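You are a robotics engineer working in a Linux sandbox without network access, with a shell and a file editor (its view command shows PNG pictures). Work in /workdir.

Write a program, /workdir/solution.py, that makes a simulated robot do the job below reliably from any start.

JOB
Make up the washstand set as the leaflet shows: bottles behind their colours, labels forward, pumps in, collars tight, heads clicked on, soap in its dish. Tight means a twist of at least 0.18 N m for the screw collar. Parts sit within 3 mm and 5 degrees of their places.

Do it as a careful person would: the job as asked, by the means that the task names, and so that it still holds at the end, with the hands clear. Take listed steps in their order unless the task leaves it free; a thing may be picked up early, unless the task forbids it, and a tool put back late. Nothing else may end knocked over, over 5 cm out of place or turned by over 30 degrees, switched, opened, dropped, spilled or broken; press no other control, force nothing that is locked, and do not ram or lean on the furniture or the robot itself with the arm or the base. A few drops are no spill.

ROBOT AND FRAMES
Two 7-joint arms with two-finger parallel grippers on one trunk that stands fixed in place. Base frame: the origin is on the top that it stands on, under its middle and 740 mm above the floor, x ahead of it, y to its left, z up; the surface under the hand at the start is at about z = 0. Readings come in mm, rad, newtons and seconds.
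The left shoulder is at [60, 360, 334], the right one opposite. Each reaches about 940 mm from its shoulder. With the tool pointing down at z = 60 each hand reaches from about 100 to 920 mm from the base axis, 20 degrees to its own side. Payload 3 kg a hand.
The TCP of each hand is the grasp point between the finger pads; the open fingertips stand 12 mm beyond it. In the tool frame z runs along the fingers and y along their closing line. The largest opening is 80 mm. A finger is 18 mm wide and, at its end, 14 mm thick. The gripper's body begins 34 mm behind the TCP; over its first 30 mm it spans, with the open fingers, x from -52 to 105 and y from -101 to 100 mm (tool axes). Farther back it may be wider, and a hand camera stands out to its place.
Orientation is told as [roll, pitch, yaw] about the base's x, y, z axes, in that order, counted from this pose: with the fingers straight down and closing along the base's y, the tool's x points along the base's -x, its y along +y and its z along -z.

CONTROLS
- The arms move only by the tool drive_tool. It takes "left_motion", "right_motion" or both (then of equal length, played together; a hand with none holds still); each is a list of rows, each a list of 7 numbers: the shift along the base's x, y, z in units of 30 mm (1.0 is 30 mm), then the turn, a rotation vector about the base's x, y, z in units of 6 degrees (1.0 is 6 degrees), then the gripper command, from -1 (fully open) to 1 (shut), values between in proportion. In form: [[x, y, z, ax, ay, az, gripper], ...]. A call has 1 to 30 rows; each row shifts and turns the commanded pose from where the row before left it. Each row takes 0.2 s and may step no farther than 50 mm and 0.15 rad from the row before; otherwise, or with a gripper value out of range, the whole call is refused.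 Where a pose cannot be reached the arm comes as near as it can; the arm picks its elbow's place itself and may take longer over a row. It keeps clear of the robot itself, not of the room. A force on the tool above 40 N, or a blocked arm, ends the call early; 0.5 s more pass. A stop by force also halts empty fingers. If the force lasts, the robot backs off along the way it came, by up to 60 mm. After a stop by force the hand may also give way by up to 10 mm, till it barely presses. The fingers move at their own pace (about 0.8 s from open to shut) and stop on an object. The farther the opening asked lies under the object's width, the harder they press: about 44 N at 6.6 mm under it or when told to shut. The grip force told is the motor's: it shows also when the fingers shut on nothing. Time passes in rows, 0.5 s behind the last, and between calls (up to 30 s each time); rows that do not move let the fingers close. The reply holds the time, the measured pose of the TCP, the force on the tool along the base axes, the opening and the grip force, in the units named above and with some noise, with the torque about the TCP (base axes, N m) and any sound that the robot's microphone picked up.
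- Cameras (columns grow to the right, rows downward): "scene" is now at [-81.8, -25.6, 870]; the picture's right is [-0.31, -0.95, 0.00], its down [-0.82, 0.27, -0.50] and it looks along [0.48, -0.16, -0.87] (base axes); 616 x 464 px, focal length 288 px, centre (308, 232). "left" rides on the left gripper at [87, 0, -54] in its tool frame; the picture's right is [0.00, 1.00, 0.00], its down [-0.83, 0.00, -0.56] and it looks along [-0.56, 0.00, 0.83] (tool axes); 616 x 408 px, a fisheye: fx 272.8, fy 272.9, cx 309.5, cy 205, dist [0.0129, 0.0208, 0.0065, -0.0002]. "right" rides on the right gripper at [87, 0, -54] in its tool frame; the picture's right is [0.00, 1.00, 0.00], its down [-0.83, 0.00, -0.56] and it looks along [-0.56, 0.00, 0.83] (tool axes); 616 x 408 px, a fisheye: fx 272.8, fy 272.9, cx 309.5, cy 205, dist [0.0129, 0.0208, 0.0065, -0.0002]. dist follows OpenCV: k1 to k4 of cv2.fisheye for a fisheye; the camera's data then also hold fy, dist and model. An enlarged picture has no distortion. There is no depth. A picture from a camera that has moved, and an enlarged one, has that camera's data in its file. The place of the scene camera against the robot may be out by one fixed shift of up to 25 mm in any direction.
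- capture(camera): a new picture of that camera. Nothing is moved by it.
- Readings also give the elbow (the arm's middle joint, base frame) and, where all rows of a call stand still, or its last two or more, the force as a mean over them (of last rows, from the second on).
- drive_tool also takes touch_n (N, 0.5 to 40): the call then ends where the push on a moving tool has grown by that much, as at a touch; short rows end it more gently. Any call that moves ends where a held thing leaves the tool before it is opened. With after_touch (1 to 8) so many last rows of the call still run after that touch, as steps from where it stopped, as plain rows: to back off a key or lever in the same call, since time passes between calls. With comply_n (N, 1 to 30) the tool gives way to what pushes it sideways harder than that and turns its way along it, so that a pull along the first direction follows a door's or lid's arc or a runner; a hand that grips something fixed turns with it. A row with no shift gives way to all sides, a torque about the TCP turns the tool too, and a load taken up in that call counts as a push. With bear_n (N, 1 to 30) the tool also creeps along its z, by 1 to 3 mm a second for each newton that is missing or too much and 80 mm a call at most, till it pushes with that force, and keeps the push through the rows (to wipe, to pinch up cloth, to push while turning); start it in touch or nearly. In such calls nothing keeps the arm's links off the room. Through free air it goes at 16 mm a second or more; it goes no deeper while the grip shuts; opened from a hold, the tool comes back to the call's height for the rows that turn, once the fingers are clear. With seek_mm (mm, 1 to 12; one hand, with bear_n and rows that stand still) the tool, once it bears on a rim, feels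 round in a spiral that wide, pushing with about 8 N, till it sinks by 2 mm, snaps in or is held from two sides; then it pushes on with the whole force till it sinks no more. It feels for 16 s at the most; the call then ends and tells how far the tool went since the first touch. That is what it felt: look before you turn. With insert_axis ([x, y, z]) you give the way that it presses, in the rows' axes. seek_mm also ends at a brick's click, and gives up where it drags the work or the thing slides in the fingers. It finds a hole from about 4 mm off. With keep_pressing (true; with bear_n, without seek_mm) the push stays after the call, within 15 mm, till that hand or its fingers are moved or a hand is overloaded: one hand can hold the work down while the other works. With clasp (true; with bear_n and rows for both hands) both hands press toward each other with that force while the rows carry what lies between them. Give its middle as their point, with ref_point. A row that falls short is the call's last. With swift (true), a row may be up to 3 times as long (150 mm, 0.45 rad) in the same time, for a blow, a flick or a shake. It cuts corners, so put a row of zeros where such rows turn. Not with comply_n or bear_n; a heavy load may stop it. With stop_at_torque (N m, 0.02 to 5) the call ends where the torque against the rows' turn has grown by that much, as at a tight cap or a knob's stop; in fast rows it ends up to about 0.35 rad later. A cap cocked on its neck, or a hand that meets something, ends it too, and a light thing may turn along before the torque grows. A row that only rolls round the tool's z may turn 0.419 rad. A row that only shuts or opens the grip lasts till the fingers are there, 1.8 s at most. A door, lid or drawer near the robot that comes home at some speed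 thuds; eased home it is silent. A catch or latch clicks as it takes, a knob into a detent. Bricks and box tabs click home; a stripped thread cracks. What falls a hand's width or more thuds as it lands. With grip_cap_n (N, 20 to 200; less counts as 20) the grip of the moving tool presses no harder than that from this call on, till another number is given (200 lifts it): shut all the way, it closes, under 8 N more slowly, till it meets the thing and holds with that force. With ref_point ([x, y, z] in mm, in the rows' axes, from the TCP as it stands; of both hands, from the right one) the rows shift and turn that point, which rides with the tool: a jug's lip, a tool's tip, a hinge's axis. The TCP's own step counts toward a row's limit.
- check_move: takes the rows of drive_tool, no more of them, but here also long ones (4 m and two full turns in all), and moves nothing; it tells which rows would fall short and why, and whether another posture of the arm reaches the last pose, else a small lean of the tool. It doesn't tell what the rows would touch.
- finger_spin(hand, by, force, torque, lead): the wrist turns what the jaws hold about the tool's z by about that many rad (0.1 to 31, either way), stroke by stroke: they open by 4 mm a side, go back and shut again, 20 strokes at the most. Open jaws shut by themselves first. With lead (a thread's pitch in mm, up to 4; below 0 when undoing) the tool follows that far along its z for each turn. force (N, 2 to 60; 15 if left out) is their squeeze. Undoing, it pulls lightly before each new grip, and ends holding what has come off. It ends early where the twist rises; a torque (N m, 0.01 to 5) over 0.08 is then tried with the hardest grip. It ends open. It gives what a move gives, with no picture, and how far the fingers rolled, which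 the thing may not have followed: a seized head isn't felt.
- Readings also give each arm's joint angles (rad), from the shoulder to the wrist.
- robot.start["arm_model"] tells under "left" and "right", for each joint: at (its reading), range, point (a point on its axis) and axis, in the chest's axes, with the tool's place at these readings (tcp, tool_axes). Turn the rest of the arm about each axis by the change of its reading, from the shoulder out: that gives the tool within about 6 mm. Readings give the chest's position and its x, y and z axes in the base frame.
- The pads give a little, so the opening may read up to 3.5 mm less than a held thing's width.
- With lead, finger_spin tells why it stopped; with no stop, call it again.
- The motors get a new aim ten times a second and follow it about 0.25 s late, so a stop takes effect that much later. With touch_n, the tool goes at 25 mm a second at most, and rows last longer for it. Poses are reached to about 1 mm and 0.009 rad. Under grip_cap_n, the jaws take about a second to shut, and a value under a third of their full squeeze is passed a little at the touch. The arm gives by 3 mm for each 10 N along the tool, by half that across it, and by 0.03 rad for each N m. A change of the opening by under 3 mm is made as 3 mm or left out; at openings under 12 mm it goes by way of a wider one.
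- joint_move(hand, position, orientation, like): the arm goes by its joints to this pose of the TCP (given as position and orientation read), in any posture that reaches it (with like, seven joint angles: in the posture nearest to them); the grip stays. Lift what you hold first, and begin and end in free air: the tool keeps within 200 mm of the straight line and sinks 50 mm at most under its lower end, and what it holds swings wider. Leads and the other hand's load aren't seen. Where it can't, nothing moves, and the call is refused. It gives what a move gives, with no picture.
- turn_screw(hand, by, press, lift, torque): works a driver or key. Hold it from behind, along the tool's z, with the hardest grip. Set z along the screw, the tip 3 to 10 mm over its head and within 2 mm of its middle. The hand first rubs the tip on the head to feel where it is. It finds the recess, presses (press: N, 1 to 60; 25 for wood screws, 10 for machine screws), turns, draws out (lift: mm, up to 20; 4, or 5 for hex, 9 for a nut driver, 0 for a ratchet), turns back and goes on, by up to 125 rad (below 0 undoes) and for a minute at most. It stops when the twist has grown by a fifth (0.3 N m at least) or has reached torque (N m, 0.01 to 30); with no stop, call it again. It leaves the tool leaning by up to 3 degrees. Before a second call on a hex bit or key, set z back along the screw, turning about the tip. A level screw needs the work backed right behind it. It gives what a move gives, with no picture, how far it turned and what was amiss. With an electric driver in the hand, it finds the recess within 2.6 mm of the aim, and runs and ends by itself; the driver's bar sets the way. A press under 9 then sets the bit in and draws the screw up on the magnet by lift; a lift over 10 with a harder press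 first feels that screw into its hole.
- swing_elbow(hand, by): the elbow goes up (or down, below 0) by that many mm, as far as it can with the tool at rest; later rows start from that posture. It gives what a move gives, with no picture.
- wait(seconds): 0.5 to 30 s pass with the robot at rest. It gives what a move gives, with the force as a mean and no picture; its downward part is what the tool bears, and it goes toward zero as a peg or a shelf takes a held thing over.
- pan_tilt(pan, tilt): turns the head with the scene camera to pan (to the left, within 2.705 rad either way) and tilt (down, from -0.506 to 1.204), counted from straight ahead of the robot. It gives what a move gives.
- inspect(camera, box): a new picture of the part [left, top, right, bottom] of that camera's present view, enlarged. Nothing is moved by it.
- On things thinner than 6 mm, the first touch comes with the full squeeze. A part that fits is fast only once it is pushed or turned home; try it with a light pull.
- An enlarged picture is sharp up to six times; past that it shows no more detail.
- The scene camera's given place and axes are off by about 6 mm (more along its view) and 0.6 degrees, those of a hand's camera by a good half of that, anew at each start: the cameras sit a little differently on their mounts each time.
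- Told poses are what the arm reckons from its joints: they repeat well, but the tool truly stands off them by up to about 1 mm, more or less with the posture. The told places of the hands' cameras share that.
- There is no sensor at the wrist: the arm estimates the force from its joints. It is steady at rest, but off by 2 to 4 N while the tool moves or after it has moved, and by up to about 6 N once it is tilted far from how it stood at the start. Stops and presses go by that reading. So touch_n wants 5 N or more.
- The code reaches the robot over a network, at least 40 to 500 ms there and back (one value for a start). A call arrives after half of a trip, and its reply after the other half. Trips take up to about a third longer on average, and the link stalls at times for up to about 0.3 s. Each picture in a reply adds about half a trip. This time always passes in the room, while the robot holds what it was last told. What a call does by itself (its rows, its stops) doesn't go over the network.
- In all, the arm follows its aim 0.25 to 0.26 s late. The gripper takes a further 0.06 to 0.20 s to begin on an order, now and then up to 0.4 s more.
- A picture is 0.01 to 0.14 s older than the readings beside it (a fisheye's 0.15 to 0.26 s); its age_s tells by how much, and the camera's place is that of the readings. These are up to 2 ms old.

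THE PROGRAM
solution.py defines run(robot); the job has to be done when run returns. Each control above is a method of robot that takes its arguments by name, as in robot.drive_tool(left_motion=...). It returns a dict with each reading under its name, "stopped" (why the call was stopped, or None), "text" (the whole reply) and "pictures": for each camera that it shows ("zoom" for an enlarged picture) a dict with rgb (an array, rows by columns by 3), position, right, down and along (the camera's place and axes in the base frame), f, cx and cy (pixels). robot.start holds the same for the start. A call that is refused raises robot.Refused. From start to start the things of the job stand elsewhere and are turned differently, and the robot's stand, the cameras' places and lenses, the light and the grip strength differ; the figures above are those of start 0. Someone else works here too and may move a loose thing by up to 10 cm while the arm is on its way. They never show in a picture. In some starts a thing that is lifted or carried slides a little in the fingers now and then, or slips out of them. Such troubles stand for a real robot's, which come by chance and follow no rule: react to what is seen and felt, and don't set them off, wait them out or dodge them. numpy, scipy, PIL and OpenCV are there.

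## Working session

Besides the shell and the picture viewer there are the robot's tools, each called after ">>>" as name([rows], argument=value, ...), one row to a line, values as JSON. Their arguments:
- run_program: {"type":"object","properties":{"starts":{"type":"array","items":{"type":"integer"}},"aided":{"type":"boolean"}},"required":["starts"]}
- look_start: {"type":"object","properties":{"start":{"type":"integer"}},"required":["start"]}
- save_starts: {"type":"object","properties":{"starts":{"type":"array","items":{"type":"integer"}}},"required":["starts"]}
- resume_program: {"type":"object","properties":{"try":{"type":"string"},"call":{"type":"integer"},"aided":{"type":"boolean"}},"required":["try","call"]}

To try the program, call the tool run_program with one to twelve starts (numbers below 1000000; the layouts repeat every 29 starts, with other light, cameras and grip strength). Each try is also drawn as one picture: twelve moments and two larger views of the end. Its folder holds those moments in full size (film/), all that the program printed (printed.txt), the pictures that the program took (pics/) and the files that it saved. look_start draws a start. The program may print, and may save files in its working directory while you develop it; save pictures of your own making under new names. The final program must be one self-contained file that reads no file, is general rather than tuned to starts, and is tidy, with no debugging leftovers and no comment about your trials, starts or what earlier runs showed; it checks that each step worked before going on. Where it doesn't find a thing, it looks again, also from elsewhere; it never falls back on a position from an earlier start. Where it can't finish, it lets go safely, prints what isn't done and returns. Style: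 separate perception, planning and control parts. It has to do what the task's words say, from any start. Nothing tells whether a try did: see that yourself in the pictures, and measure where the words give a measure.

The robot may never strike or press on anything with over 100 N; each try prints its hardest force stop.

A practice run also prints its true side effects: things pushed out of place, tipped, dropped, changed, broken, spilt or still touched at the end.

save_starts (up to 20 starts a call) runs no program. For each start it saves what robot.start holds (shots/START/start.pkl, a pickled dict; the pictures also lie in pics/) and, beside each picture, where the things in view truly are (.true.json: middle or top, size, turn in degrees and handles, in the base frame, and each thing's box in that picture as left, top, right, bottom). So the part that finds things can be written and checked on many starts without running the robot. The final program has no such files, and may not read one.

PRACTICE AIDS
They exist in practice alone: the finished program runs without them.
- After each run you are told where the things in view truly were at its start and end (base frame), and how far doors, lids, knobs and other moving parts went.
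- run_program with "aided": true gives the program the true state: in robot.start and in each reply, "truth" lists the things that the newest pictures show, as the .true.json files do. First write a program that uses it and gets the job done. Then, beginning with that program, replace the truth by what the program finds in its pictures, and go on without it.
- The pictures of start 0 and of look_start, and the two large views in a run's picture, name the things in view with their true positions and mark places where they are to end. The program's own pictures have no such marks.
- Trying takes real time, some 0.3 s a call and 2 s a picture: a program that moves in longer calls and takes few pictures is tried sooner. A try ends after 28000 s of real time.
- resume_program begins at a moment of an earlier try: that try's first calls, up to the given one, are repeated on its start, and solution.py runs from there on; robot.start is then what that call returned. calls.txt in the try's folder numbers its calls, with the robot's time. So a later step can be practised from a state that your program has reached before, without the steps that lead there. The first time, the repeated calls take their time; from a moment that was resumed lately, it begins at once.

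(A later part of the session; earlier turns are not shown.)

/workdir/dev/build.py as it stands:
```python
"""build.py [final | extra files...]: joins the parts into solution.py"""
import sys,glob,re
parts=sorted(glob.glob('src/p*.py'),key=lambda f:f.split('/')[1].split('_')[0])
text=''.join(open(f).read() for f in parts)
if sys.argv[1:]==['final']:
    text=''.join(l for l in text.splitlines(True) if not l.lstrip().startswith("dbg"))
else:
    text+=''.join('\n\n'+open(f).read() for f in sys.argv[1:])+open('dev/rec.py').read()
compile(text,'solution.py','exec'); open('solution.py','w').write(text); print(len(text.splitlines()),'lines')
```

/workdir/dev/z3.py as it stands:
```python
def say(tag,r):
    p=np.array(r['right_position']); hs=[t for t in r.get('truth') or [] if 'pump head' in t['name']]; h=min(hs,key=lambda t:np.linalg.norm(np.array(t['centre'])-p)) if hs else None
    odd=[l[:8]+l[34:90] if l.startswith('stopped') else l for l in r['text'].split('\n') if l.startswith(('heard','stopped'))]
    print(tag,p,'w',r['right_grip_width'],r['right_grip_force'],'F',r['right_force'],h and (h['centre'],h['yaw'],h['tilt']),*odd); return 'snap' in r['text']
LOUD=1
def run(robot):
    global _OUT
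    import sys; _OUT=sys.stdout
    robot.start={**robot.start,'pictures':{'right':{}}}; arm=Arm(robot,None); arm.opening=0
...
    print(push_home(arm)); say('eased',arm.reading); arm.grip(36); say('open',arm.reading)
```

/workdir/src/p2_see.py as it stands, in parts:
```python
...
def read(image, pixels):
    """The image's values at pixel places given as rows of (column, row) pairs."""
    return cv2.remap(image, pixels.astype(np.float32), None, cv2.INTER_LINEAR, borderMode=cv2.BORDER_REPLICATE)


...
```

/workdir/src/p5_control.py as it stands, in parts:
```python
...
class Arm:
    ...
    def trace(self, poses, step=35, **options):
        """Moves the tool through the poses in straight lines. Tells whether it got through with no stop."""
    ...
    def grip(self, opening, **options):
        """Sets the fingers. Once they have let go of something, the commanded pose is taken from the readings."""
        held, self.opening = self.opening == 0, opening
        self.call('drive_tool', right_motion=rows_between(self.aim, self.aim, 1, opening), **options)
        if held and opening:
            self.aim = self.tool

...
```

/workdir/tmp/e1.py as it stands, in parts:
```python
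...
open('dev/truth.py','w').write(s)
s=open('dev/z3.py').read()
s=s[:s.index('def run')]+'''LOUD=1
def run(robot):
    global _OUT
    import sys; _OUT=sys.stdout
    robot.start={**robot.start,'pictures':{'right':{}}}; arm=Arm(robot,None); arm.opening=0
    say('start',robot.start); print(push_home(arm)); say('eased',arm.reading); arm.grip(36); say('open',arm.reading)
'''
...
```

>>> resume_program(try="runs/021_start6", call=419, aided=true)

```text
start 6: the program ran to its end; ended at 948 s after 16 calls; force stops 1, the hardest at 46 N; side effects: none; picture: runs/024_start6/film.png
truly, at the start (base frame, mm): cement caddy middle [366.0, -91.0, 18.0], turned -33.0 degrees; yellow pump bottle middle [243.0, 93.0, 57.0], turned 62.0 degrees; pump insert middle [570.0, -198.0, 89.0], turned -16.0 degrees; green pump bottle middle [75.0, 140.0, 57.0], turned -41.0 degrees; pump insert middle [627.0, -215.0, 89.0], turned -16.0 degrees; purple pump bottle middle [79.0, -70.0, 57.0], turned -57.0 degrees; pump insert middle [685.0, -231.0, 89.0], turned -16.0 degrees; pink soap cake middle [250.0, -175.0, 12.0], turned 130.0 degrees; screw collar middle [323.0, -281.0, 9.0], turned -73.0 degrees; pump head middle [497.0, -319.0, 20.0], turned 122.0 degrees; screw collar middle [385.0, -317.0, 9.0], turned -17.0 degrees; pump head middle [529.0, -372.0, 20.0], turned 122.0 degrees; screw collar middle [412.0, -504.0, 9.0], turned -46.0 degrees; pump head middle [562.0, -424.0, 20.0], turned 122.0 degrees; washstand set leaflet middle [485.0, 135.0, 133.0], turned -48.0 degrees; peg board middle [519.0, -378.0, 8.0], turned -58.0 degrees
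truly, at the end (base frame, mm): cement caddy middle [366.0, -91.0, 18.0], turned -33.0 degrees; yellow pump bottle middle [318.0, -19.0, 69.0], turned -33.0 degrees; pump insert middle [452.0, -105.0, 89.0], turned 25.0 degrees; green pump bottle middle [385.0, -62.0, 69.0], turned -34.0 degrees; pump insert middle [317.0, -19.0, 89.0], turned -4.0 degrees; purple pump bottle middle [452.0, -105.0, 69.0], turned -34.0 degrees; pump insert middle [386.0, -62.0, 89.0], turned -83.0 degrees; pink soap cake middle [250.0, -175.0, 12.0], turned 130.0 degrees; screw collar middle [452.0, -105.0, 121.0], turned 119.0 degrees; pump head middle [497.0, -319.0, 20.0], turned 122.0 degrees; screw collar middle [385.0, -62.0, 121.0], turned 119.0 degrees; pump head middle [529.0, -371.0, 20.0], turned 122.0 degrees; screw collar middle [318.0, -19.0, 121.0], turned -21.0 degrees; pump head middle [311.0, -28.0, 160.0], turned -33.0 degrees; washstand set leaflet middle [485.0, 135.0, 133.0], turned -48.0 degrees; pump stand middle [627.0, -214.0, 62.0], turned -16.0 degrees
start [318.8 -17.2 174.7] w 24.6 28.6 F [0.3, 0.1, 1.2] ([312.0, -27.0, 167.0], -33.0, 0) stopped e force on the tool changed by as much as was asked; the
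[1] PUSH - cmd [ 0.  0. -2.] moved [-0.3 -0.5 -0.2] F [1.0, 0.7, 3.5] head z 166.0 tilt 0 lean 1
[2] PUSH - cmd [ 0.3  0.5 -4. ] moved [-0.1 -0.2 -0.7] F [0.4, 0.2, 6.7] head z 166.0 tilt 0 lean 1
[3] PUSH - cmd [ 0.4  0.7 -6. ] moved [ 0.1  1.  -0.6] F [1.0, -2.3, 12.8] head z 166.0 tilt 0 lean 1
[4] PUSH - cmd [ 0.3 -0.3 -8. ] moved [ 0.4  0.3 -0.9] F [-2.2, -0.2, 17.2] head z 166.0 tilt 0 lean 1
[5] PUSH - cmd [ -0.1  -0.6 -10. ] moved [ 0.3  0.5 -0.9] F [-0.7, -1.8, 19.8] head z 166.0 tilt 0 lean 1
[6] PUSH - cmd [ -0.4  -1.1 -12. ] moved [ 0.3  0.2 -1.3] F [-1.3, -0.5, 24.1] head z 165.0 tilt 0 lean 1
[7] PUSH - cmd [ -0.7  -1.3 -14. ] moved [ 0.4  0.4 -2. ] F [-1.6, -1.2, 27.2] head z 165.0 tilt 1 lean 1
[8] PUSH - cmd [ -1.1  -1.7 -16. ] moved [ 0.2  0.3 -2.4] F [0.4, 0.4, 29.6] head z 164.0 tilt 1 lean 1
[9] PUSH - cmd [ -1.3  -2.  -18. ] moved [ 0.2  0.3 -3.1] F [0.3, -0.1, 33.1] head z 164.0 tilt 1 lean 1
[10] PUSH - cmd [ -1.5  -2.3 -20. ] moved [ 0.3  0.7 -4.2] F [0.1, -0.4, 35.0] head z 164.0 tilt 4 lean 1
[11] PUSH - cmd [ -1.8  -3.  -22. ] moved [ 0.3  0.7 -5.6] F [1.5, 0.5, 36.3] head z 163.0 tilt 4 lean 1
[12] PUSH - cmd [ -2.1  -3.7 -24. ] moved [ 0.3  0.6 -6. ] F [1.4, 2.3, 38.8] head z 163.0 tilt 3 lean 1
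[14] drive_tool: heard: snap | stopped in row 10 (right hand): the force on the tool passed its limit at 46 N (the readings are from after the stop); the commanded pose is now the measured one
[14] PUSH SNAP cmd [ -2.1  -3.7 -24. ] moved [ -0.5  -0.4 -10.1] F [0.5, 0.2, 0.8] head z 160.0 tilt 3 lean 1
True
eased [318.5 -17.3 164.6] w 24.4 29.2 F [1.0, 0.5, 1.4] ([312.0, -28.0, 160.0], -33.0, 4)
open [318.5 -17.3 164.5] w 35.5 0.0 F [0.4, -0.3, 1.0] ([311.0, -28.0, 160.0], -33.0, 3)
calls 16 pictures 0 cpu 0
```

>>> resume_program(try="runs/021_start12", call=522, aided=true)

```text
start 12: the program ran to its end; ended at 1072 s after 11 calls; force stops 0; side effects: none; picture: runs/025_start12/film.png
truly, at the start (base frame, mm): cement caddy middle [329.0, -250.0, 18.0], turned 73.0 degrees; yellow pump bottle middle [425.0, 106.0, 57.0], turned -9.0 degrees; pump insert middle [438.0, -499.0, 89.0], turned -90.0 degrees; green pump bottle middle [258.0, 64.0, 57.0], turned -119.0 degrees; pump insert middle [438.0, -559.0, 89.0], turned -90.0 degrees; purple pump bottle middle [350.0, -51.0, 57.0], turned 82.0 degrees; pump insert middle [438.0, -619.0, 89.0], turned -90.0 degrees; pink soap cake middle [17.0, -166.0, 12.0], turned 89.0 degrees; screw collar middle [173.0, -395.0, 9.0], turned -105.0 degrees; pump head middle [305.0, -505.0, 20.0], turned 88.0 degrees; screw collar middle [144.0, -521.0, 9.0], turned -95.0 degrees; pump head middle [302.0, -567.0, 20.0], turned 88.0 degrees; screw collar middle [62.0, -604.0, 9.0], turned -83.0 degrees; pump head middle [300.0, -629.0, 20.0], turned 88.0 degrees; washstand set leaflet middle [599.0, -185.0, 133.0], turned -94.0 degrees; pump stand middle [438.0, -559.0, 62.0], turned -90.0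 degrees
truly, at the end (base frame, mm): cement caddy middle [329.0, -250.0, 18.0], turned 73.0 degrees; yellow pump bottle middle [272.0, -315.0, 69.0], turned 73.0 degrees; pump insert middle [319.0, -163.0, 89.0], turned 151.0 degrees; green pump bottle middle [296.0, -240.0, 69.0], turned 71.0 degrees; pump insert middle [296.0, -240.0, 90.0], turned -14.0 degrees; purple pump bottle middle [319.0, -163.0, 69.0], turned 72.0 degrees; pump insert middle [272.0, -315.0, 89.0], turned -72.0 degrees; pink soap cake middle [17.0, -166.0, 12.0], turned 89.0 degrees; screw collar middle [296.0, -240.0, 121.0], turned 52.0 degrees; pump head middle [284.0, -319.0, 159.0], turned 73.0 degrees; screw collar middle [319.0, -163.0, 121.0], turned -137.0 degrees; pump head middle [302.0, -567.0, 20.0], turned 88.0 degrees; screw collar middle [272.0, -315.0, 121.0], turned 47.0 degrees; pump head middle [300.0, -629.0, 20.0], turned 88.0 degrees; peg board middle [291.0, -566.0, 8.0], turned -92.0 degrees; pump stand middle [438.0, -559.0, 62.0], turned -90.0 degrees
start [ 274.4 -315.9  172.6] w 24.6 23.6 F [-0.9, 1.0, -2.1] ([285.0, -319.0, 166.0], 73.0, 1) stopped  force on the tool changed by as much as was asked; the 
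[1] PUSH - cmd [ 0.  0. -2.] moved [-0.3  0.3  0. ] F [-2.0, 0.6, 4.1] head z 166.0 tilt 1 lean 26
[2] PUSH - cmd [ 0.3 -0.3 -4. ] moved [0.5 0.2 0. ] F [-3.8, 0.2, 11.6] head z 166.0 tilt 0 lean 26
[3] PUSH - cmd [-0.2 -0.5 -6. ] moved [ 0.5 -0.1 -0.2] F [-4.3, 2.4, 18.0] head z 166.0 tilt 1 lean 26
[4] PUSH - cmd [-0.7 -0.4 -8. ] moved [ 0.3 -0.1 -1. ] F [-2.4, 1.8, 22.4] head z 165.0 tilt 1 lean 26
[5] PUSH - cmd [ -1.   -0.3 -10. ] moved [ 0.6 -0.1 -2.1] F [-2.6, 1.6, 25.4] head z 164.0 tilt 1 lean 26
[6] PUSH - cmd [ -1.6  -0.2 -12. ] moved [ 0.6  0.1 -2.9] F [-0.3, -0.6, 27.4] head z 163.0 tilt 2 lean 26
[7] PUSH - cmd [ -2.2  -0.3 -14. ] moved [ 0.7 -0.3 -3.8] F [-1.5, 1.8, 31.4] head z 162.0 tilt 2 lean 26
[8] PUSH - cmd [ -2.9   0.  -16. ] moved [ 0.7  0.  -6.1] F [1.0, 2.5, 29.1] head z 160.0 tilt 2 lean 26
[9] drive_tool: heard: snap
[9] PUSH SNAP cmd [ -3.6   0.  -18. ] moved [ 0.3  0.  -7.8] F [2.5, 0.6, 28.8] head z 159.0 tilt 2 lean 26
True
eased [ 273.4 -315.6  165.1] w 24.6 23.9 F [0.9, 1.3, -1.2] ([284.0, -319.0, 159.0], 73.0, 2)
open [ 273.4 -315.6  165. ] w 35.6 0.0 F [0.6, 1.2, -2.0] ([284.0, -319.0, 159.0], 73.0, 2)
calls 11 pictures 0 cpu 0
```

```bash
cd /workdir; python3 - <<'E'
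s=open('dev/z3.py').read()
s=s.replace("say('start',robot.start); print","say('start',robot.start); arm.grip(0,grip_cap_n=200); say('200',arm.reading); arm.grip(0); say('200',arm.reading)\n    if arm.reading['right_grip_force']<35: arm.opening=4; arm.trace([arm.aim]*2,grip_cap_n=200); say('4mm',arm.reading); arm.opening=0\n    print")
open('dev/z3.py','w').write(s)
E
python3 dev/build.py dev/truth.py dev/z3.py; tail -8 dev/z3.py
```

```text
2299 lines
LOUD=1
def run(robot):
    global _OUT
    import sys; _OUT=sys.stdout
    robot.start={**robot.start,'pictures':{'right':{}}}; arm=Arm(robot,None); arm.opening=0
    say('start',robot.start); arm.grip(0,grip_cap_n=200); say('200',arm.reading); arm.grip(0); say('200',arm.reading)
    if arm.reading['right_grip_force']<35: arm.opening=4; arm.trace([arm.aim]*2,grip_cap_n=200); say('4mm',arm.reading); arm.opening=0
    print(push_home(arm)); say('eased',arm.reading); arm.grip(36); say('open',arm.reading)
```

>>> resume_program(try="runs/021_start6", call=419, aided=true)

```text
start 6: the program ran to its end; ended at 951 s after 19 calls; force stops 1, the hardest at 40 N; side effects: none; picture: runs/026_start6/film.png
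truly, at the start (base frame, mm): cement caddy middle [366.0, -91.0, 18.0], turned -33.0 degrees; yellow pump bottle middle [243.0, 93.0, 57.0], turned 62.0 degrees; pump insert middle [570.0, -198.0, 89.0], turned -16.0 degrees; green pump bottle middle [75.0, 140.0, 57.0], turned -41.0 degrees; pump insert middle [627.0, -215.0, 89.0], turned -16.0 degrees; purple pump bottle middle [79.0, -70.0, 57.0], turned -57.0 degrees; pump insert middle [685.0, -231.0, 89.0], turned -16.0 degrees; pink soap cake middle [250.0, -175.0, 12.0], turned 130.0 degrees; screw collar middle [323.0, -281.0, 9.0], turned -73.0 degrees; pump head middle [497.0, -319.0, 20.0], turned 122.0 degrees; screw collar middle [385.0, -317.0, 9.0], turned -17.0 degrees; pump head middle [529.0, -372.0, 20.0], turned 122.0 degrees; screw collar middle [412.0, -504.0, 9.0], turned -46.0 degrees; pump head middle [562.0, -424.0, 20.0], turned 122.0 degrees; washstand set leaflet middle [485.0, 135.0, 133.0], turned -48.0 degrees; peg board middle [519.0, -378.0, 8.0], turned -58.0 degrees
truly, at the end (base frame, mm): cement caddy middle [366.0, -91.0, 18.0], turned -33.0 degrees; yellow pump bottle middle [317.0, -19.0, 69.0], turned -33.0 degrees; pump insert middle [452.0, -105.0, 89.0], turned 25.0 degrees; green pump bottle middle [385.0, -62.0, 69.0], turned -34.0 degrees; pump insert middle [317.0, -19.0, 89.0], turned -4.0 degrees; purple pump bottle middle [452.0, -105.0, 69.0], turned -34.0 degrees; pump insert middle [386.0, -62.0, 89.0], turned -83.0 degrees; pink soap cake middle [250.0, -175.0, 12.0], turned 130.0 degrees; screw collar middle [452.0, -105.0, 121.0], turned 119.0 degrees; pump head middle [497.0, -319.0, 20.0], turned 122.0 degrees; screw collar middle [385.0, -62.0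, 121.0], turned 119.0 degrees; pump head middle [529.0, -371.0, 20.0], turned 122.0 degrees; screw collar middle [317.0, -19.0, 121.0], turned -21.0 degrees; pump head middle [311.0, -29.0, 159.0], turned -33.0 degrees; washstand set leaflet middle [485.0, 135.0, 133.0], turned -48.0 degrees; pump stand middle [627.0, -214.0, 62.0], turned -16.0 degrees
start [318.8 -17.2 174.7] w 24.6 28.6 F [0.3, 0.1, 1.2] ([312.0, -27.0, 167.0], -33.0, 0) stopped e force on the tool changed by as much as was asked; the
200 [318.8 -17.1 175. ] w 24.6 28.8 F [0.2, 0.2, 1.3] ([312.0, -27.0, 167.0], -33.0, 0)
200 [317.7 -18.  174.9] w 24.6 29.1 F [0.6, 0.4, 1.2] ([311.0, -28.0, 167.0], -33.0, 0)
4mm [317.7 -18.1 174.9] w 24.6 29.2 F [0.6, 0.1, 1.1] ([311.0, -28.0, 167.0], -33.0, 0)
[4] PUSH - cmd [ 1.1  0.9 -2.2] moved [ 0.3  0.4 -0.2] F [0.3, -0.3, 4.5] head z 166.0 tilt 0 lean 1
[5] PUSH - cmd [ 0.8  0.5 -4.2] moved [ 0.6  0.8 -0.7] F [0.1, -0.7, 7.8] head z 166.0 tilt 0 lean 1
[6] PUSH - cmd [ 0.2 -0.3 -6.2] moved [ 0.3  0.3 -0.9] F [0.7, 0.6, 13.0] head z 166.0 tilt 0 lean 1
[7] PUSH - cmd [-0.1 -0.6 -8.2] moved [ 0.3  0.4 -0.9] F [0.5, 0.3, 17.8] head z 166.0 tilt 0 lean 1
[8] PUSH - cmd [ -0.4  -1.  -10.2] moved [ 0.4  0.4 -1. ] F [0.0, 0.2, 20.1] head z 166.0 tilt 0 lean 1
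[9] PUSH - cmd [ -0.8  -1.4 -12.2] moved [ 0.2  0.4 -1. ] F [1.3, 1.1, 23.8] head z 166.0 tilt 0 lean 1
[10] PUSH - cmd [ -1.   -1.8 -14.2] moved [ 0.   0.3 -2.2] F [0.6, 0.3, 27.8] head z 165.0 tilt 0 lean 1
[11] PUSH - cmd [ -1.   -2.1 -16.2] moved [ 0.2  0.6 -2.8] F [0.5, -0.1, 29.9] head z 164.0 tilt 0 lean 1
[12] PUSH - cmd [ -1.2  -2.7 -18.2] moved [ 0.4  0.5 -3.4] F [0.3, 1.2, 33.7] head z 163.0 tilt 0 lean 1
[13] PUSH - cmd [ -1.6  -3.2 -20.2] moved [ 0.4  0.5 -4.5] F [0.2, 1.0, 35.6] head z 163.0 tilt 1 lean 1
[14] PUSH - cmd [ -2.   -3.7 -22.2] moved [ 0.1  0.5 -5.8] F [2.3, 1.6, 36.2] head z 163.0 tilt 0 lean 1
[15] PUSH - cmd [ -2.1  -4.2 -24.2] moved [ 0.3  0.3 -8.2] F [0.1, 2.4, 35.3] head z 160.0 tilt 0 lean 1
[17] drive_tool: heard: snap | stopped in row 10 (right hand): the force on the tool passed its limit at 40 N (the readings are from after the stop); the commanded pose is now the measured one
[17] PUSH SNAP cmd [ -2.1  -4.2 -24.2] moved [ -0.3  -0.3 -12.5] F [0.3, 1.0, -0.3] head z 160.0 tilt 1 lean 1
True
eased [317.5 -18.4 163.9] w 25.1 28.9 F [1.0, 1.8, -0.4] ([311.0, -28.0, 162.0], -33.0, 0)
open [317.5 -18.4 163.9] w 36.1 0.0 F [0.8, 1.3, -0.1] ([311.0, -29.0, 159.0], -33.0, 1)
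calls 19 pictures 0 cpu 0
```

```bash
cd /workdir; cat dev/ed.py; cat dev/stub.py; cat src/p3_find.py
```

```text
def edit(p,*pairs):
    s=open(p).read()
    for a,b in pairs:
        if isinstance(a,tuple): i=s.index(a[0]); j=s.index(a[1],i) if a[1] else len(s); s=s[:i]+b+s[j:]
        else: assert s.count(a)==1,(p,a,s.count(a)); s=s.replace(a,b)
    open(p,'w').write(s)
"""the job's planning on true layouts, with no pictures and no physics"""
exec(open('dev/base.py').read())
import traceback
V=os.environ.get('V'); notes=[]
def dbg(*a):
    if V: print(*a)
    if a[0] in('aside','TROUBLE'): notes.append(' '.join(map(str,a)))
    if a[0]=='==' and a[3]>14: notes.append(f'{a[1]} c{a[3]:.0f} l{a[5]} {a[8][:1]}{a[9][:1]}')
dbg_scene=dbg_stroke=dbg_push=lambda *a:None
vs_truth=lambda *a:''
class View:
    def __init__(s,arm): s.eye=place(arm.tool,CAMERA_IN_TOOL[:3,3])
class FakeArm(Arm):
    def __init__(s): s.q=postures(survey_poses(0)[3][None])[0][0]; s.T=s.aim=arm_frames(s.q[None])[0][0]; s.opening=s.w=80; s.reading={'t':0,'text':'snap','right_grip_force':0}; s.next_width=32
    tool=property(lambda s:s.T); joints=property(lambda s:s.q); width=property(lambda s:s.w)
    def trace(s,poses,step=35,**o):
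        q,st=postures(poses[-1][None])
        if np.isinf(st[0]): notes.append(f'unreach {traceback.extract_stack()[-3].name} {poses[-1][:3,3].round()}')
        else: s.q=q[0]
        s.T=s.aim=poses[-1]; return True
    def grip(s,o,**k): s.opening=o; s.w=o or s.next_width
    def swing(s,q): s.q=q; s.T=s.aim=arm_frames(q[None])[0][0]
    def zoom(s,*a): return View(s)
def fit_pose(pics,shape,col,pose,*a,**k): return Fit(pose,1,1,1)
def fit_held(p,part,*a): return Fit(part.pose,1,1,1)
def screw_down(*a,**k): return True
def label_signs(pics,b,bl):
    out=np.full(4,np.nan)
    for side in range(4):
        pts,n=side_patch(b,side)
        for p in pics:
            if unit(p.eye-pts.mean(0))@n>0.22 and blocked(p.eye,pts,bl).mean()<0.45: out[side]=float(abs(wrap(yaw_of(b.pose)+side*np.pi/2-b.turned))<0.3) if not b.seated else float(side==0)
    return out
_search=search_route
def search_route(*a):
    t0=time.time(); r=_search(*a); notes.append(f'rrt{"" if r else " FAIL"} {time.time()-t0:.0f}s'); return r
_out=way_out
def way_out(*a):
    t0=time.time(); r=_out(*a); notes.append(f'out{len(r)}/{time.time()-t0:.0f}s'); return r
class Stub(Washstand):
    def __init__(s,k):
        s.arm=FakeArm(); s.scene=Scene(); s.scene.things=true_things(layout(k%29)); s.scene.foot=s.scene.things[-2]; s.held=s.grasp=None; s.sweeps=0; s.stacks={p:[] for p in(0,1,2,'dish')}
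        s.scene.add('left hand',PARKED_HAND,make_pose((330,135,700)))
        T={t.name:t for t in s.scene.things}; s.caddy,s.stand=T['caddy'],T['stand']; rng=np.random.default_rng(k); s.colours=[str(c) for c in rng.permutation(BOTTLE_COLOURS)]
        th=s.scene.things; hull=cv2.convexHull(np.array([t.pose[:2,3] for t in th if t.colour or t.name=='leaflet'],np.float32)); P=TABLE[::4,::4].reshape(-1,2); d=cKDTree(Obstacles(s.scene).all[:,:2]).query(P)[0]
        s.scene.bare=np.array([p for p in P[d>40] if cv2.pointPolygonTest(hull,tuple(map(float,p)),False)>0]); s.first=True; s.rng=rng
    def survey(s):
        if not s.first: return
        s.first=False
        for b in s.scene.loose(BOTTLES):
            b.turned=yaw_of(b.pose); b.pose=b.pose@flat_pose(0,0,0,s.rng.integers(4)*np.pi/2); pics=[s.look_at(b.corners,35)]; s.find_label(b,pics)
            if not b.front_known or len(pics)>3: notes.append(f'label {b.name} {b.front_known} {len(pics)}')
    def take(s,plan):
        s.arm.next_width=plan.width; p0=plan.part.pose; super().take(plan)
    def put_aside(s,seat=None):
        part=s.held; y=yaw_of(part.pose); super().put_aside(seat)
        if part.kind is BOTTLES: part.turned+=yaw_of(part.pose)-s.y0
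    def fetch(s,kind,colour,seat):
        s.y0=yaw_of((s.scene.loose(kind,colour)+[s.caddy])[0].pose); return super().fetch(kind,colour,seat)
    def lower(s,rise,way=UP): s.arm.trace([shifted(s.arm.aim,-rise*way)]); return 0
    def look_at_sides(s,bottles,sides):
        try: return super().look_at_sides(bottles,sides)
        except Trouble:
            if len(bottles)==3: notes.append('no front view')
            raise
    def measure(s,p,part,goal): part.pose=goal; return 0,0,0,0
MISHAPS=4
_print=print
for k in map(int,sys.argv[1:]):
    t0=time.time(); notes.clear(); print=lambda *a,**k:(_print(*a) if V else notes.append('UNDONE') if 'Not done' in a[0] else None)
    w=Stub(k); w.make_up(); print=_print; print(k,f'{time.time()-t0:.0f}s',len(w.scene.bare),'; '.join(notes),flush=True)


CELL = 4.0
TABLE = np.stack(np.meshgrid(np.arange(-120, 880, CELL), np.arange(-840, 300, CELL), indexing='ij'), -1)
ON_TABLE = (30, 30, 0.01, 1e-4, 1e-4, 0.3)       # the slack of a thing that stands on the table


def table_points(height):
    return np.dstack([TABLE, np.full(TABLE.shape[:2], height)]).reshape(-1, 3)


def patch(x, y):
    """Points all over a rectangle, given by its spans."""
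    (left, near), (right, far) = box(x, y, 0)[:, :2]
    return sheet((left, near), np.array((right - left, 0)), np.array((0, far - near)), (2, 2))


def wood_tints(pictures):
    """The usual tints of the table, from the stretch before the arm where most of it is bare."""
    points = table_points(0)[::7]
    points = points[(abs(points[:, 0] - 330) < 230) & (abs(points[:, 1] + 280) < 330)]
    return np.median(np.vstack([read(tints(picture.rgb), picture.project(points[picture.shows(points)])[None])[0]
                                for picture in pictures if picture.shows(points).any()]), 0)


def plan_views(pictures, colours, height, blockers=()):
    """Maps of the table: how like each colour a place at this height looks in the pictures that show it."""
    points = table_points(height)
    sums, weights = np.zeros((len(colours),) + TABLE.shape[:2]), 1e-9
    for picture in pictures:
        sights = points - picture.eye
        weight = picture.shows(points, blockers) * (sights[:, 2] / (sights ** 2).sum(1)) ** 2 * 1e5
        weight, pixels = weight.reshape(TABLE.shape[:2]), picture.project(points).reshape(TABLE.shape)
        sums += [weight * read(picture.map(colour), pixels) for colour in colours]
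        weights += weight
    return (sums / weights).astype(np.float32)


def match_pattern(terms, angles):
    """The flat pose at which a pattern suits best, and how well. Its terms are (map, points, weight)."""
    half = int(max(np.linalg.norm(points, axis=1).max() for _, points, _ in terms) / CELL) + 1
    best = (-np.inf, None)
    for angle in angles:
        score = 0
        for chart, points, weight in terms:
            cells = np.round(points @ turn(2, angle)[:2, :2].T / CELL).astype(int) + half
            kernel = np.zeros((2 * half + 1,) * 2, np.float32)
            np.add.at(kernel, tuple(cells.T), weight / len(points))
            score = score + cv2.filter2D(chart, -1, kernel, borderType=cv2.BORDER_CONSTANT)
        if score.max() > best[0]:
            best = (score.max(), flat_pose(*TABLE.reshape(-1, 2)[score.argmax()], 0, angle))
    return best


def find_leaflet(pictures, blockers):
    """The leaflet, by its pale foot edge with wood before it and on both sides."""
    pale, wood = plan_views(pictures, ('pale', 'wood'), 0, blockers)
    sides = np.vstack([patch((-250, -216), (-20, 12)), patch((216, 250), (-20, 12))])
    score, pose = match_pattern([(pale - wood, patch(208, (2, 22)), 1), (wood - pale, patch(208, (-22, -2)), 1),
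                                 (wood - pale, sides, 0.6)], np.arange(-180, 30, 3) * DEG)
    pose = pose @ flat_pose(0, 96.5)
    return score / 2.6, fit_pose(pictures, LEAFLET, 'pale', pose, ON_TABLE, blockers, COARSE).pose


def find_caddy(pictures, blockers):
    """The caddy, as a pale slab on the wood with a row of coloured marks across its middle."""
    pale, *marks = plan_views(pictures, ('pale',) + BOTTLE_COLOURS, 30, blockers)
    around = np.vstack([patch(140, (80, 92)), patch(140, (-92, -80)), patch((128, 140), 80), patch((-140, -128), 80)])
    row = np.vstack([patch((x - 20, x + 20), 4) for x in POCKET_X])
    score, pose = match_pattern([(pale, patch(120, 70), 1), (pale, around, -1), (sum(marks), row, 1)],
                                np.arange(0, 180, 4) * DEG)
    fits = [fit_pose(pictures, CADDY, 'pale', pose @ flat_pose(0, 0, 0, way), ON_TABLE, blockers, COARSE + FINE[:2])
            for way in (0, np.pi)]
    return score / 2, max(fits, key=lambda fit: fit.sharp).pose


def find_stand(pictures, blockers):
    """The pumps' stand, by the row of pale pump tops on its wooden beam."""
    pale, wood = plan_views(pictures, ('pale', 'wood'), STAND_TOP + 4, blockers)
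    tops = np.vstack([patch((x - 8, x + 8), 8) for x in STAND_HOLES])
    between = np.vstack([patch((x - 8, x + 8), 14) for x in (-86, -30, 30, 86)])
    score, pose = match_pattern([(pale, tops, 1), (wood - pale, between, 0.5)], np.arange(0, 180, 4) * DEG)
    return score / 1.5, pose


def find_spots(pictures, colour, height, radius, things):
    """Places where something of this colour and size may lie outside the known things, the likeliest first."""
    def blurred(chart, reach):
        return cv2.GaussianBlur(chart, (0, 0), reach / CELL)
    own, wood = plan_views(pictures, (colour, 'wood'), height, [thing.screen for thing in things])
    peaks = (blurred(own, 0.55 * radius) - blurred(own, 2 * radius)) * ramp(blurred(wood, 3 * radius), 0.1, 0.6)
    highest = cv2.dilate(peaks, np.ones((2 * int(radius / CELL) + 1,) * 2))
    cells = np.flatnonzero((peaks == highest) & (peaks > 0.07))
    cells = cells[np.argsort(-peaks.flat[cells])]
    return list(zip(peaks.flat[cells], table_points(height)[cells]))


def find_bare_table(pictures, things):
    """Places amid the things where nothing but the table's wood is seen for some way around."""
    wood = plan_views(pictures, ('wood',), 0, [thing.screen for thing in things])[0]
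    amid = np.zeros(wood.shape, np.uint8)
    cells = np.array([(thing.pose[:2, 3] - TABLE[0, 0]) / CELL for thing in things], np.int32)
    cv2.fillConvexPoly(amid, cv2.convexHull(cells[:, ::-1].copy()), 1)
    bare = cv2.erode(cv2.blur(wood, (5, 5)), np.ones((17, 17))) * amid
    return TABLE[::4, ::4][bare[::4, ::4] > 0.5]


def is_there(pictures, part):
    """Whether wide pictures show a part's colour at its place, or don't show that place at all."""
    bulk = place(part.pose, part.shape.bulk)[None]
    readings = [max(picture.likeness(shade, bulk)[0] for shade in SHADES.get(part.colour, [part.colour]))
                for picture in pictures if picture.shows(bulk)[0]]
    return not readings or np.mean(readings) > 0.4


def mark_colours(pictures, caddy):
    """The colour of the mark before each pocket."""
    def likeness(colour, x):
        mark = place(caddy.pose, sheet((x - 18, MARK_Y - 2, BLOCK_TOP), np.array((36, 0, 0)), np.array((0, 4, 0)), (4, 4)))
        return sum(picture.likeness(colour, mark).mean() for picture in pictures if picture.shows(mark).all())
    return max(itertools.permutations(BOTTLE_COLOURS), key=lambda order: sum(map(likeness, order, POCKET_X)))


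def side_patch(bottle, side, heights=(42, 60)):
    """Points on a side of a bottle, counted from its front on round, and the way that this side faces."""
    pose = bottle.pose @ flat_pose(0, 0, 0, side * np.pi / 2)
    points = sheet((-15, -26, heights[0]), np.array((30, 0, 0)), np.ptp(heights) * UP, (4, 4))
    return place(pose, points), -pose[:3, 1]


def label_signs(pictures, bottle, blockers):
    """For each side of a bottle, how much it looks labelled (nan: not seen)."""
    signs = np.full(4, np.nan)
    for side in range(4):
        (label, normal), (plain, _), readings = side_patch(bottle, side), side_patch(bottle, side, (80, 84)), []
        for picture in pictures:
            facing, shown = unit(picture.eye - label.mean(0)) @ normal, picture.shows(label, blockers)
            body = picture.likeness(bottle.colour, plain).mean()
            if facing > 0.2 and shown.mean() > 0.5 and body > 0.6:
                readings.append((body - picture.likeness(bottle.colour, label[shown]).mean(), facing))
        if readings:
            values, weights = zip(*readings)
            signs[side] = np.average(values, weights=weights)
    return signs


def label_side(signs):
    """The side that bears the label, or None while that is open."""
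    labelled, plain = np.flatnonzero(signs > 0.55), np.flatnonzero(signs < 0.25)
    if len(labelled) == 1:
        return labelled[0]
    return 6 - plain.sum() if len(plain) == 3 else None


def resting_slack(kind, pose, height=1.0):
    """How far a part that rests on something may be from where it is thought to be."""
    if abs(pose[2, 2]) < 0.9999:
        return 20, 20, max(height, 3), 0.1, 0.1, 0.4
    return 20, 20, height, 0.003, 0.003, 0.3 if kind.look_alike else 1e-4


def identify(picture, kinds, colour, spot, blockers):
    """The kind and the fit that best explain what is seen at a spot. The usual ways to rest are preferred."""
    def guesses(kind, down):
        rest, sight = kind.shape.resting(down), spot - picture.eye
        for angle in np.arange(0, (kind.look_alike or 1) if abs(down[2]) == 1 else 360, 15) * DEG:
            pose = flat_pose(0, 0, 4 * (kind is HEADS), angle) @ rest
            bulk = place(pose, kind.shape.bulk)
            pose = shifted(pose, spot + sight * (bulk[2] - spot[2]) / sight[2] - bulk)
            yield slid_onto(picture, kind.shape, colour, pose, 9 + kind.shape.radius / 2)

    best = (-np.inf, None, Fit(None))
    for choice, handicap in ((np.s_[:1], 0), (np.s_[1:], 0.06)):
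        for kind in kinds:
            tries = sorted((guess for down in kind.downs[choice] for guess in guesses(kind, down)),
                           key=lambda guess: -guess[0])
            for _, pose in tries[:8 if handicap else 4]:
                slack = resting_slack(kind, pose, 0.3 if kind is BOTTLES else 3)
                fit = fit_pose([picture], kind.shape, colour, pose, slack, blockers, COARSE[2:] + FINE)
                best = max(best, (fit.score - handicap, kind, fit), key=lambda entry: entry[0])
        if best[0] > 0.75 and best[2].sharp > 0.85:
            break
    return best[1:]


def fit_held(picture, part, grasp, blockers):
    """Fits a part in the fingers, which may have slid or swivelled between the pads since the grasp."""
    tool, pads = picture.hand[0], PAD_DEPTH * UP
    across = tool[:3, 1]
    level = unit(np.cross(across, UP))
    axes = np.stack([level, across, np.cross(level, across)], 1)
    slack = (0.8, 0.6, 2, 1.5 * DEG, 3 * DEG, (8 if part.kind is HEADS else 1.5) * DEG)
    best = (-np.inf, None)
    for slide, swivel in itertools.product((0, 4, 8, 13, 20), (0, -4, 4, -9, 9, -15, 15, -24, 24)):
        pose = raised(tool @ make_pose(pads, turn(1, swivel * DEG)) @ make_pose(-pads) @ inverse(grasp), -slide)
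        fit = fit_pose([picture], part.shape, part.colour, pose, slack, blockers, COARSE[3:] + FINE, axes,
                       place(inverse(pose) @ tool, pads))
        merit = fit.sharp + 0.3 * fit.score - 0.005 * (slide + abs(swivel))
        best = max(best, (merit, fit), key=lambda pair: pair[0])
        if best[0] > 1.12:
            break
    return best[1]


class Scene:
    """What is known to be on the table."""

    def __init__(self):
        self.things = [Thing('mast', MAST, np.eye(4))]
        self.foot = self.add('arm foot', ARM_FOOT, flat_pose(*SHOULDER[:2]))
        self.add('arm foot', ARM_FOOT, flat_pose(*LEFT_SHOULDER[:2]))
        self.bare = None         # places on the table where a part can be put down
        self.barred = []         # tool poses that have let the arm down

    def add(self, *arguments):
        self.things.append(Thing(*arguments))
        return self.things[-1]

    def others(self, *left_out):
        return [thing for thing in self.things if thing not in left_out]

    def screens(self, *left_out):
        return [thing.screen for thing in self.others(*left_out)]

    def fixed(self):
        return [thing for thing in self.things if thing.seated or not thing.kind]

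    def count(self, kind, colour=None):
        return sum(thing.kind is kind and colour in (None, thing.colour) for thing in self.things)

    def part_at(self, point):
        """The part that stands or lies at a point of the table, if there is one."""
        for part in self.things:
            if part.kind and np.linalg.norm((place(part.pose, part.shape.skin) - point)[:, :2], axis=1).min() < 9:
                return part
        return None

    def loose(self, kind, colour=None):
        return [thing for thing in self.things
                if thing.kind is kind and not thing.seated and colour in (None, thing.colour)]
```

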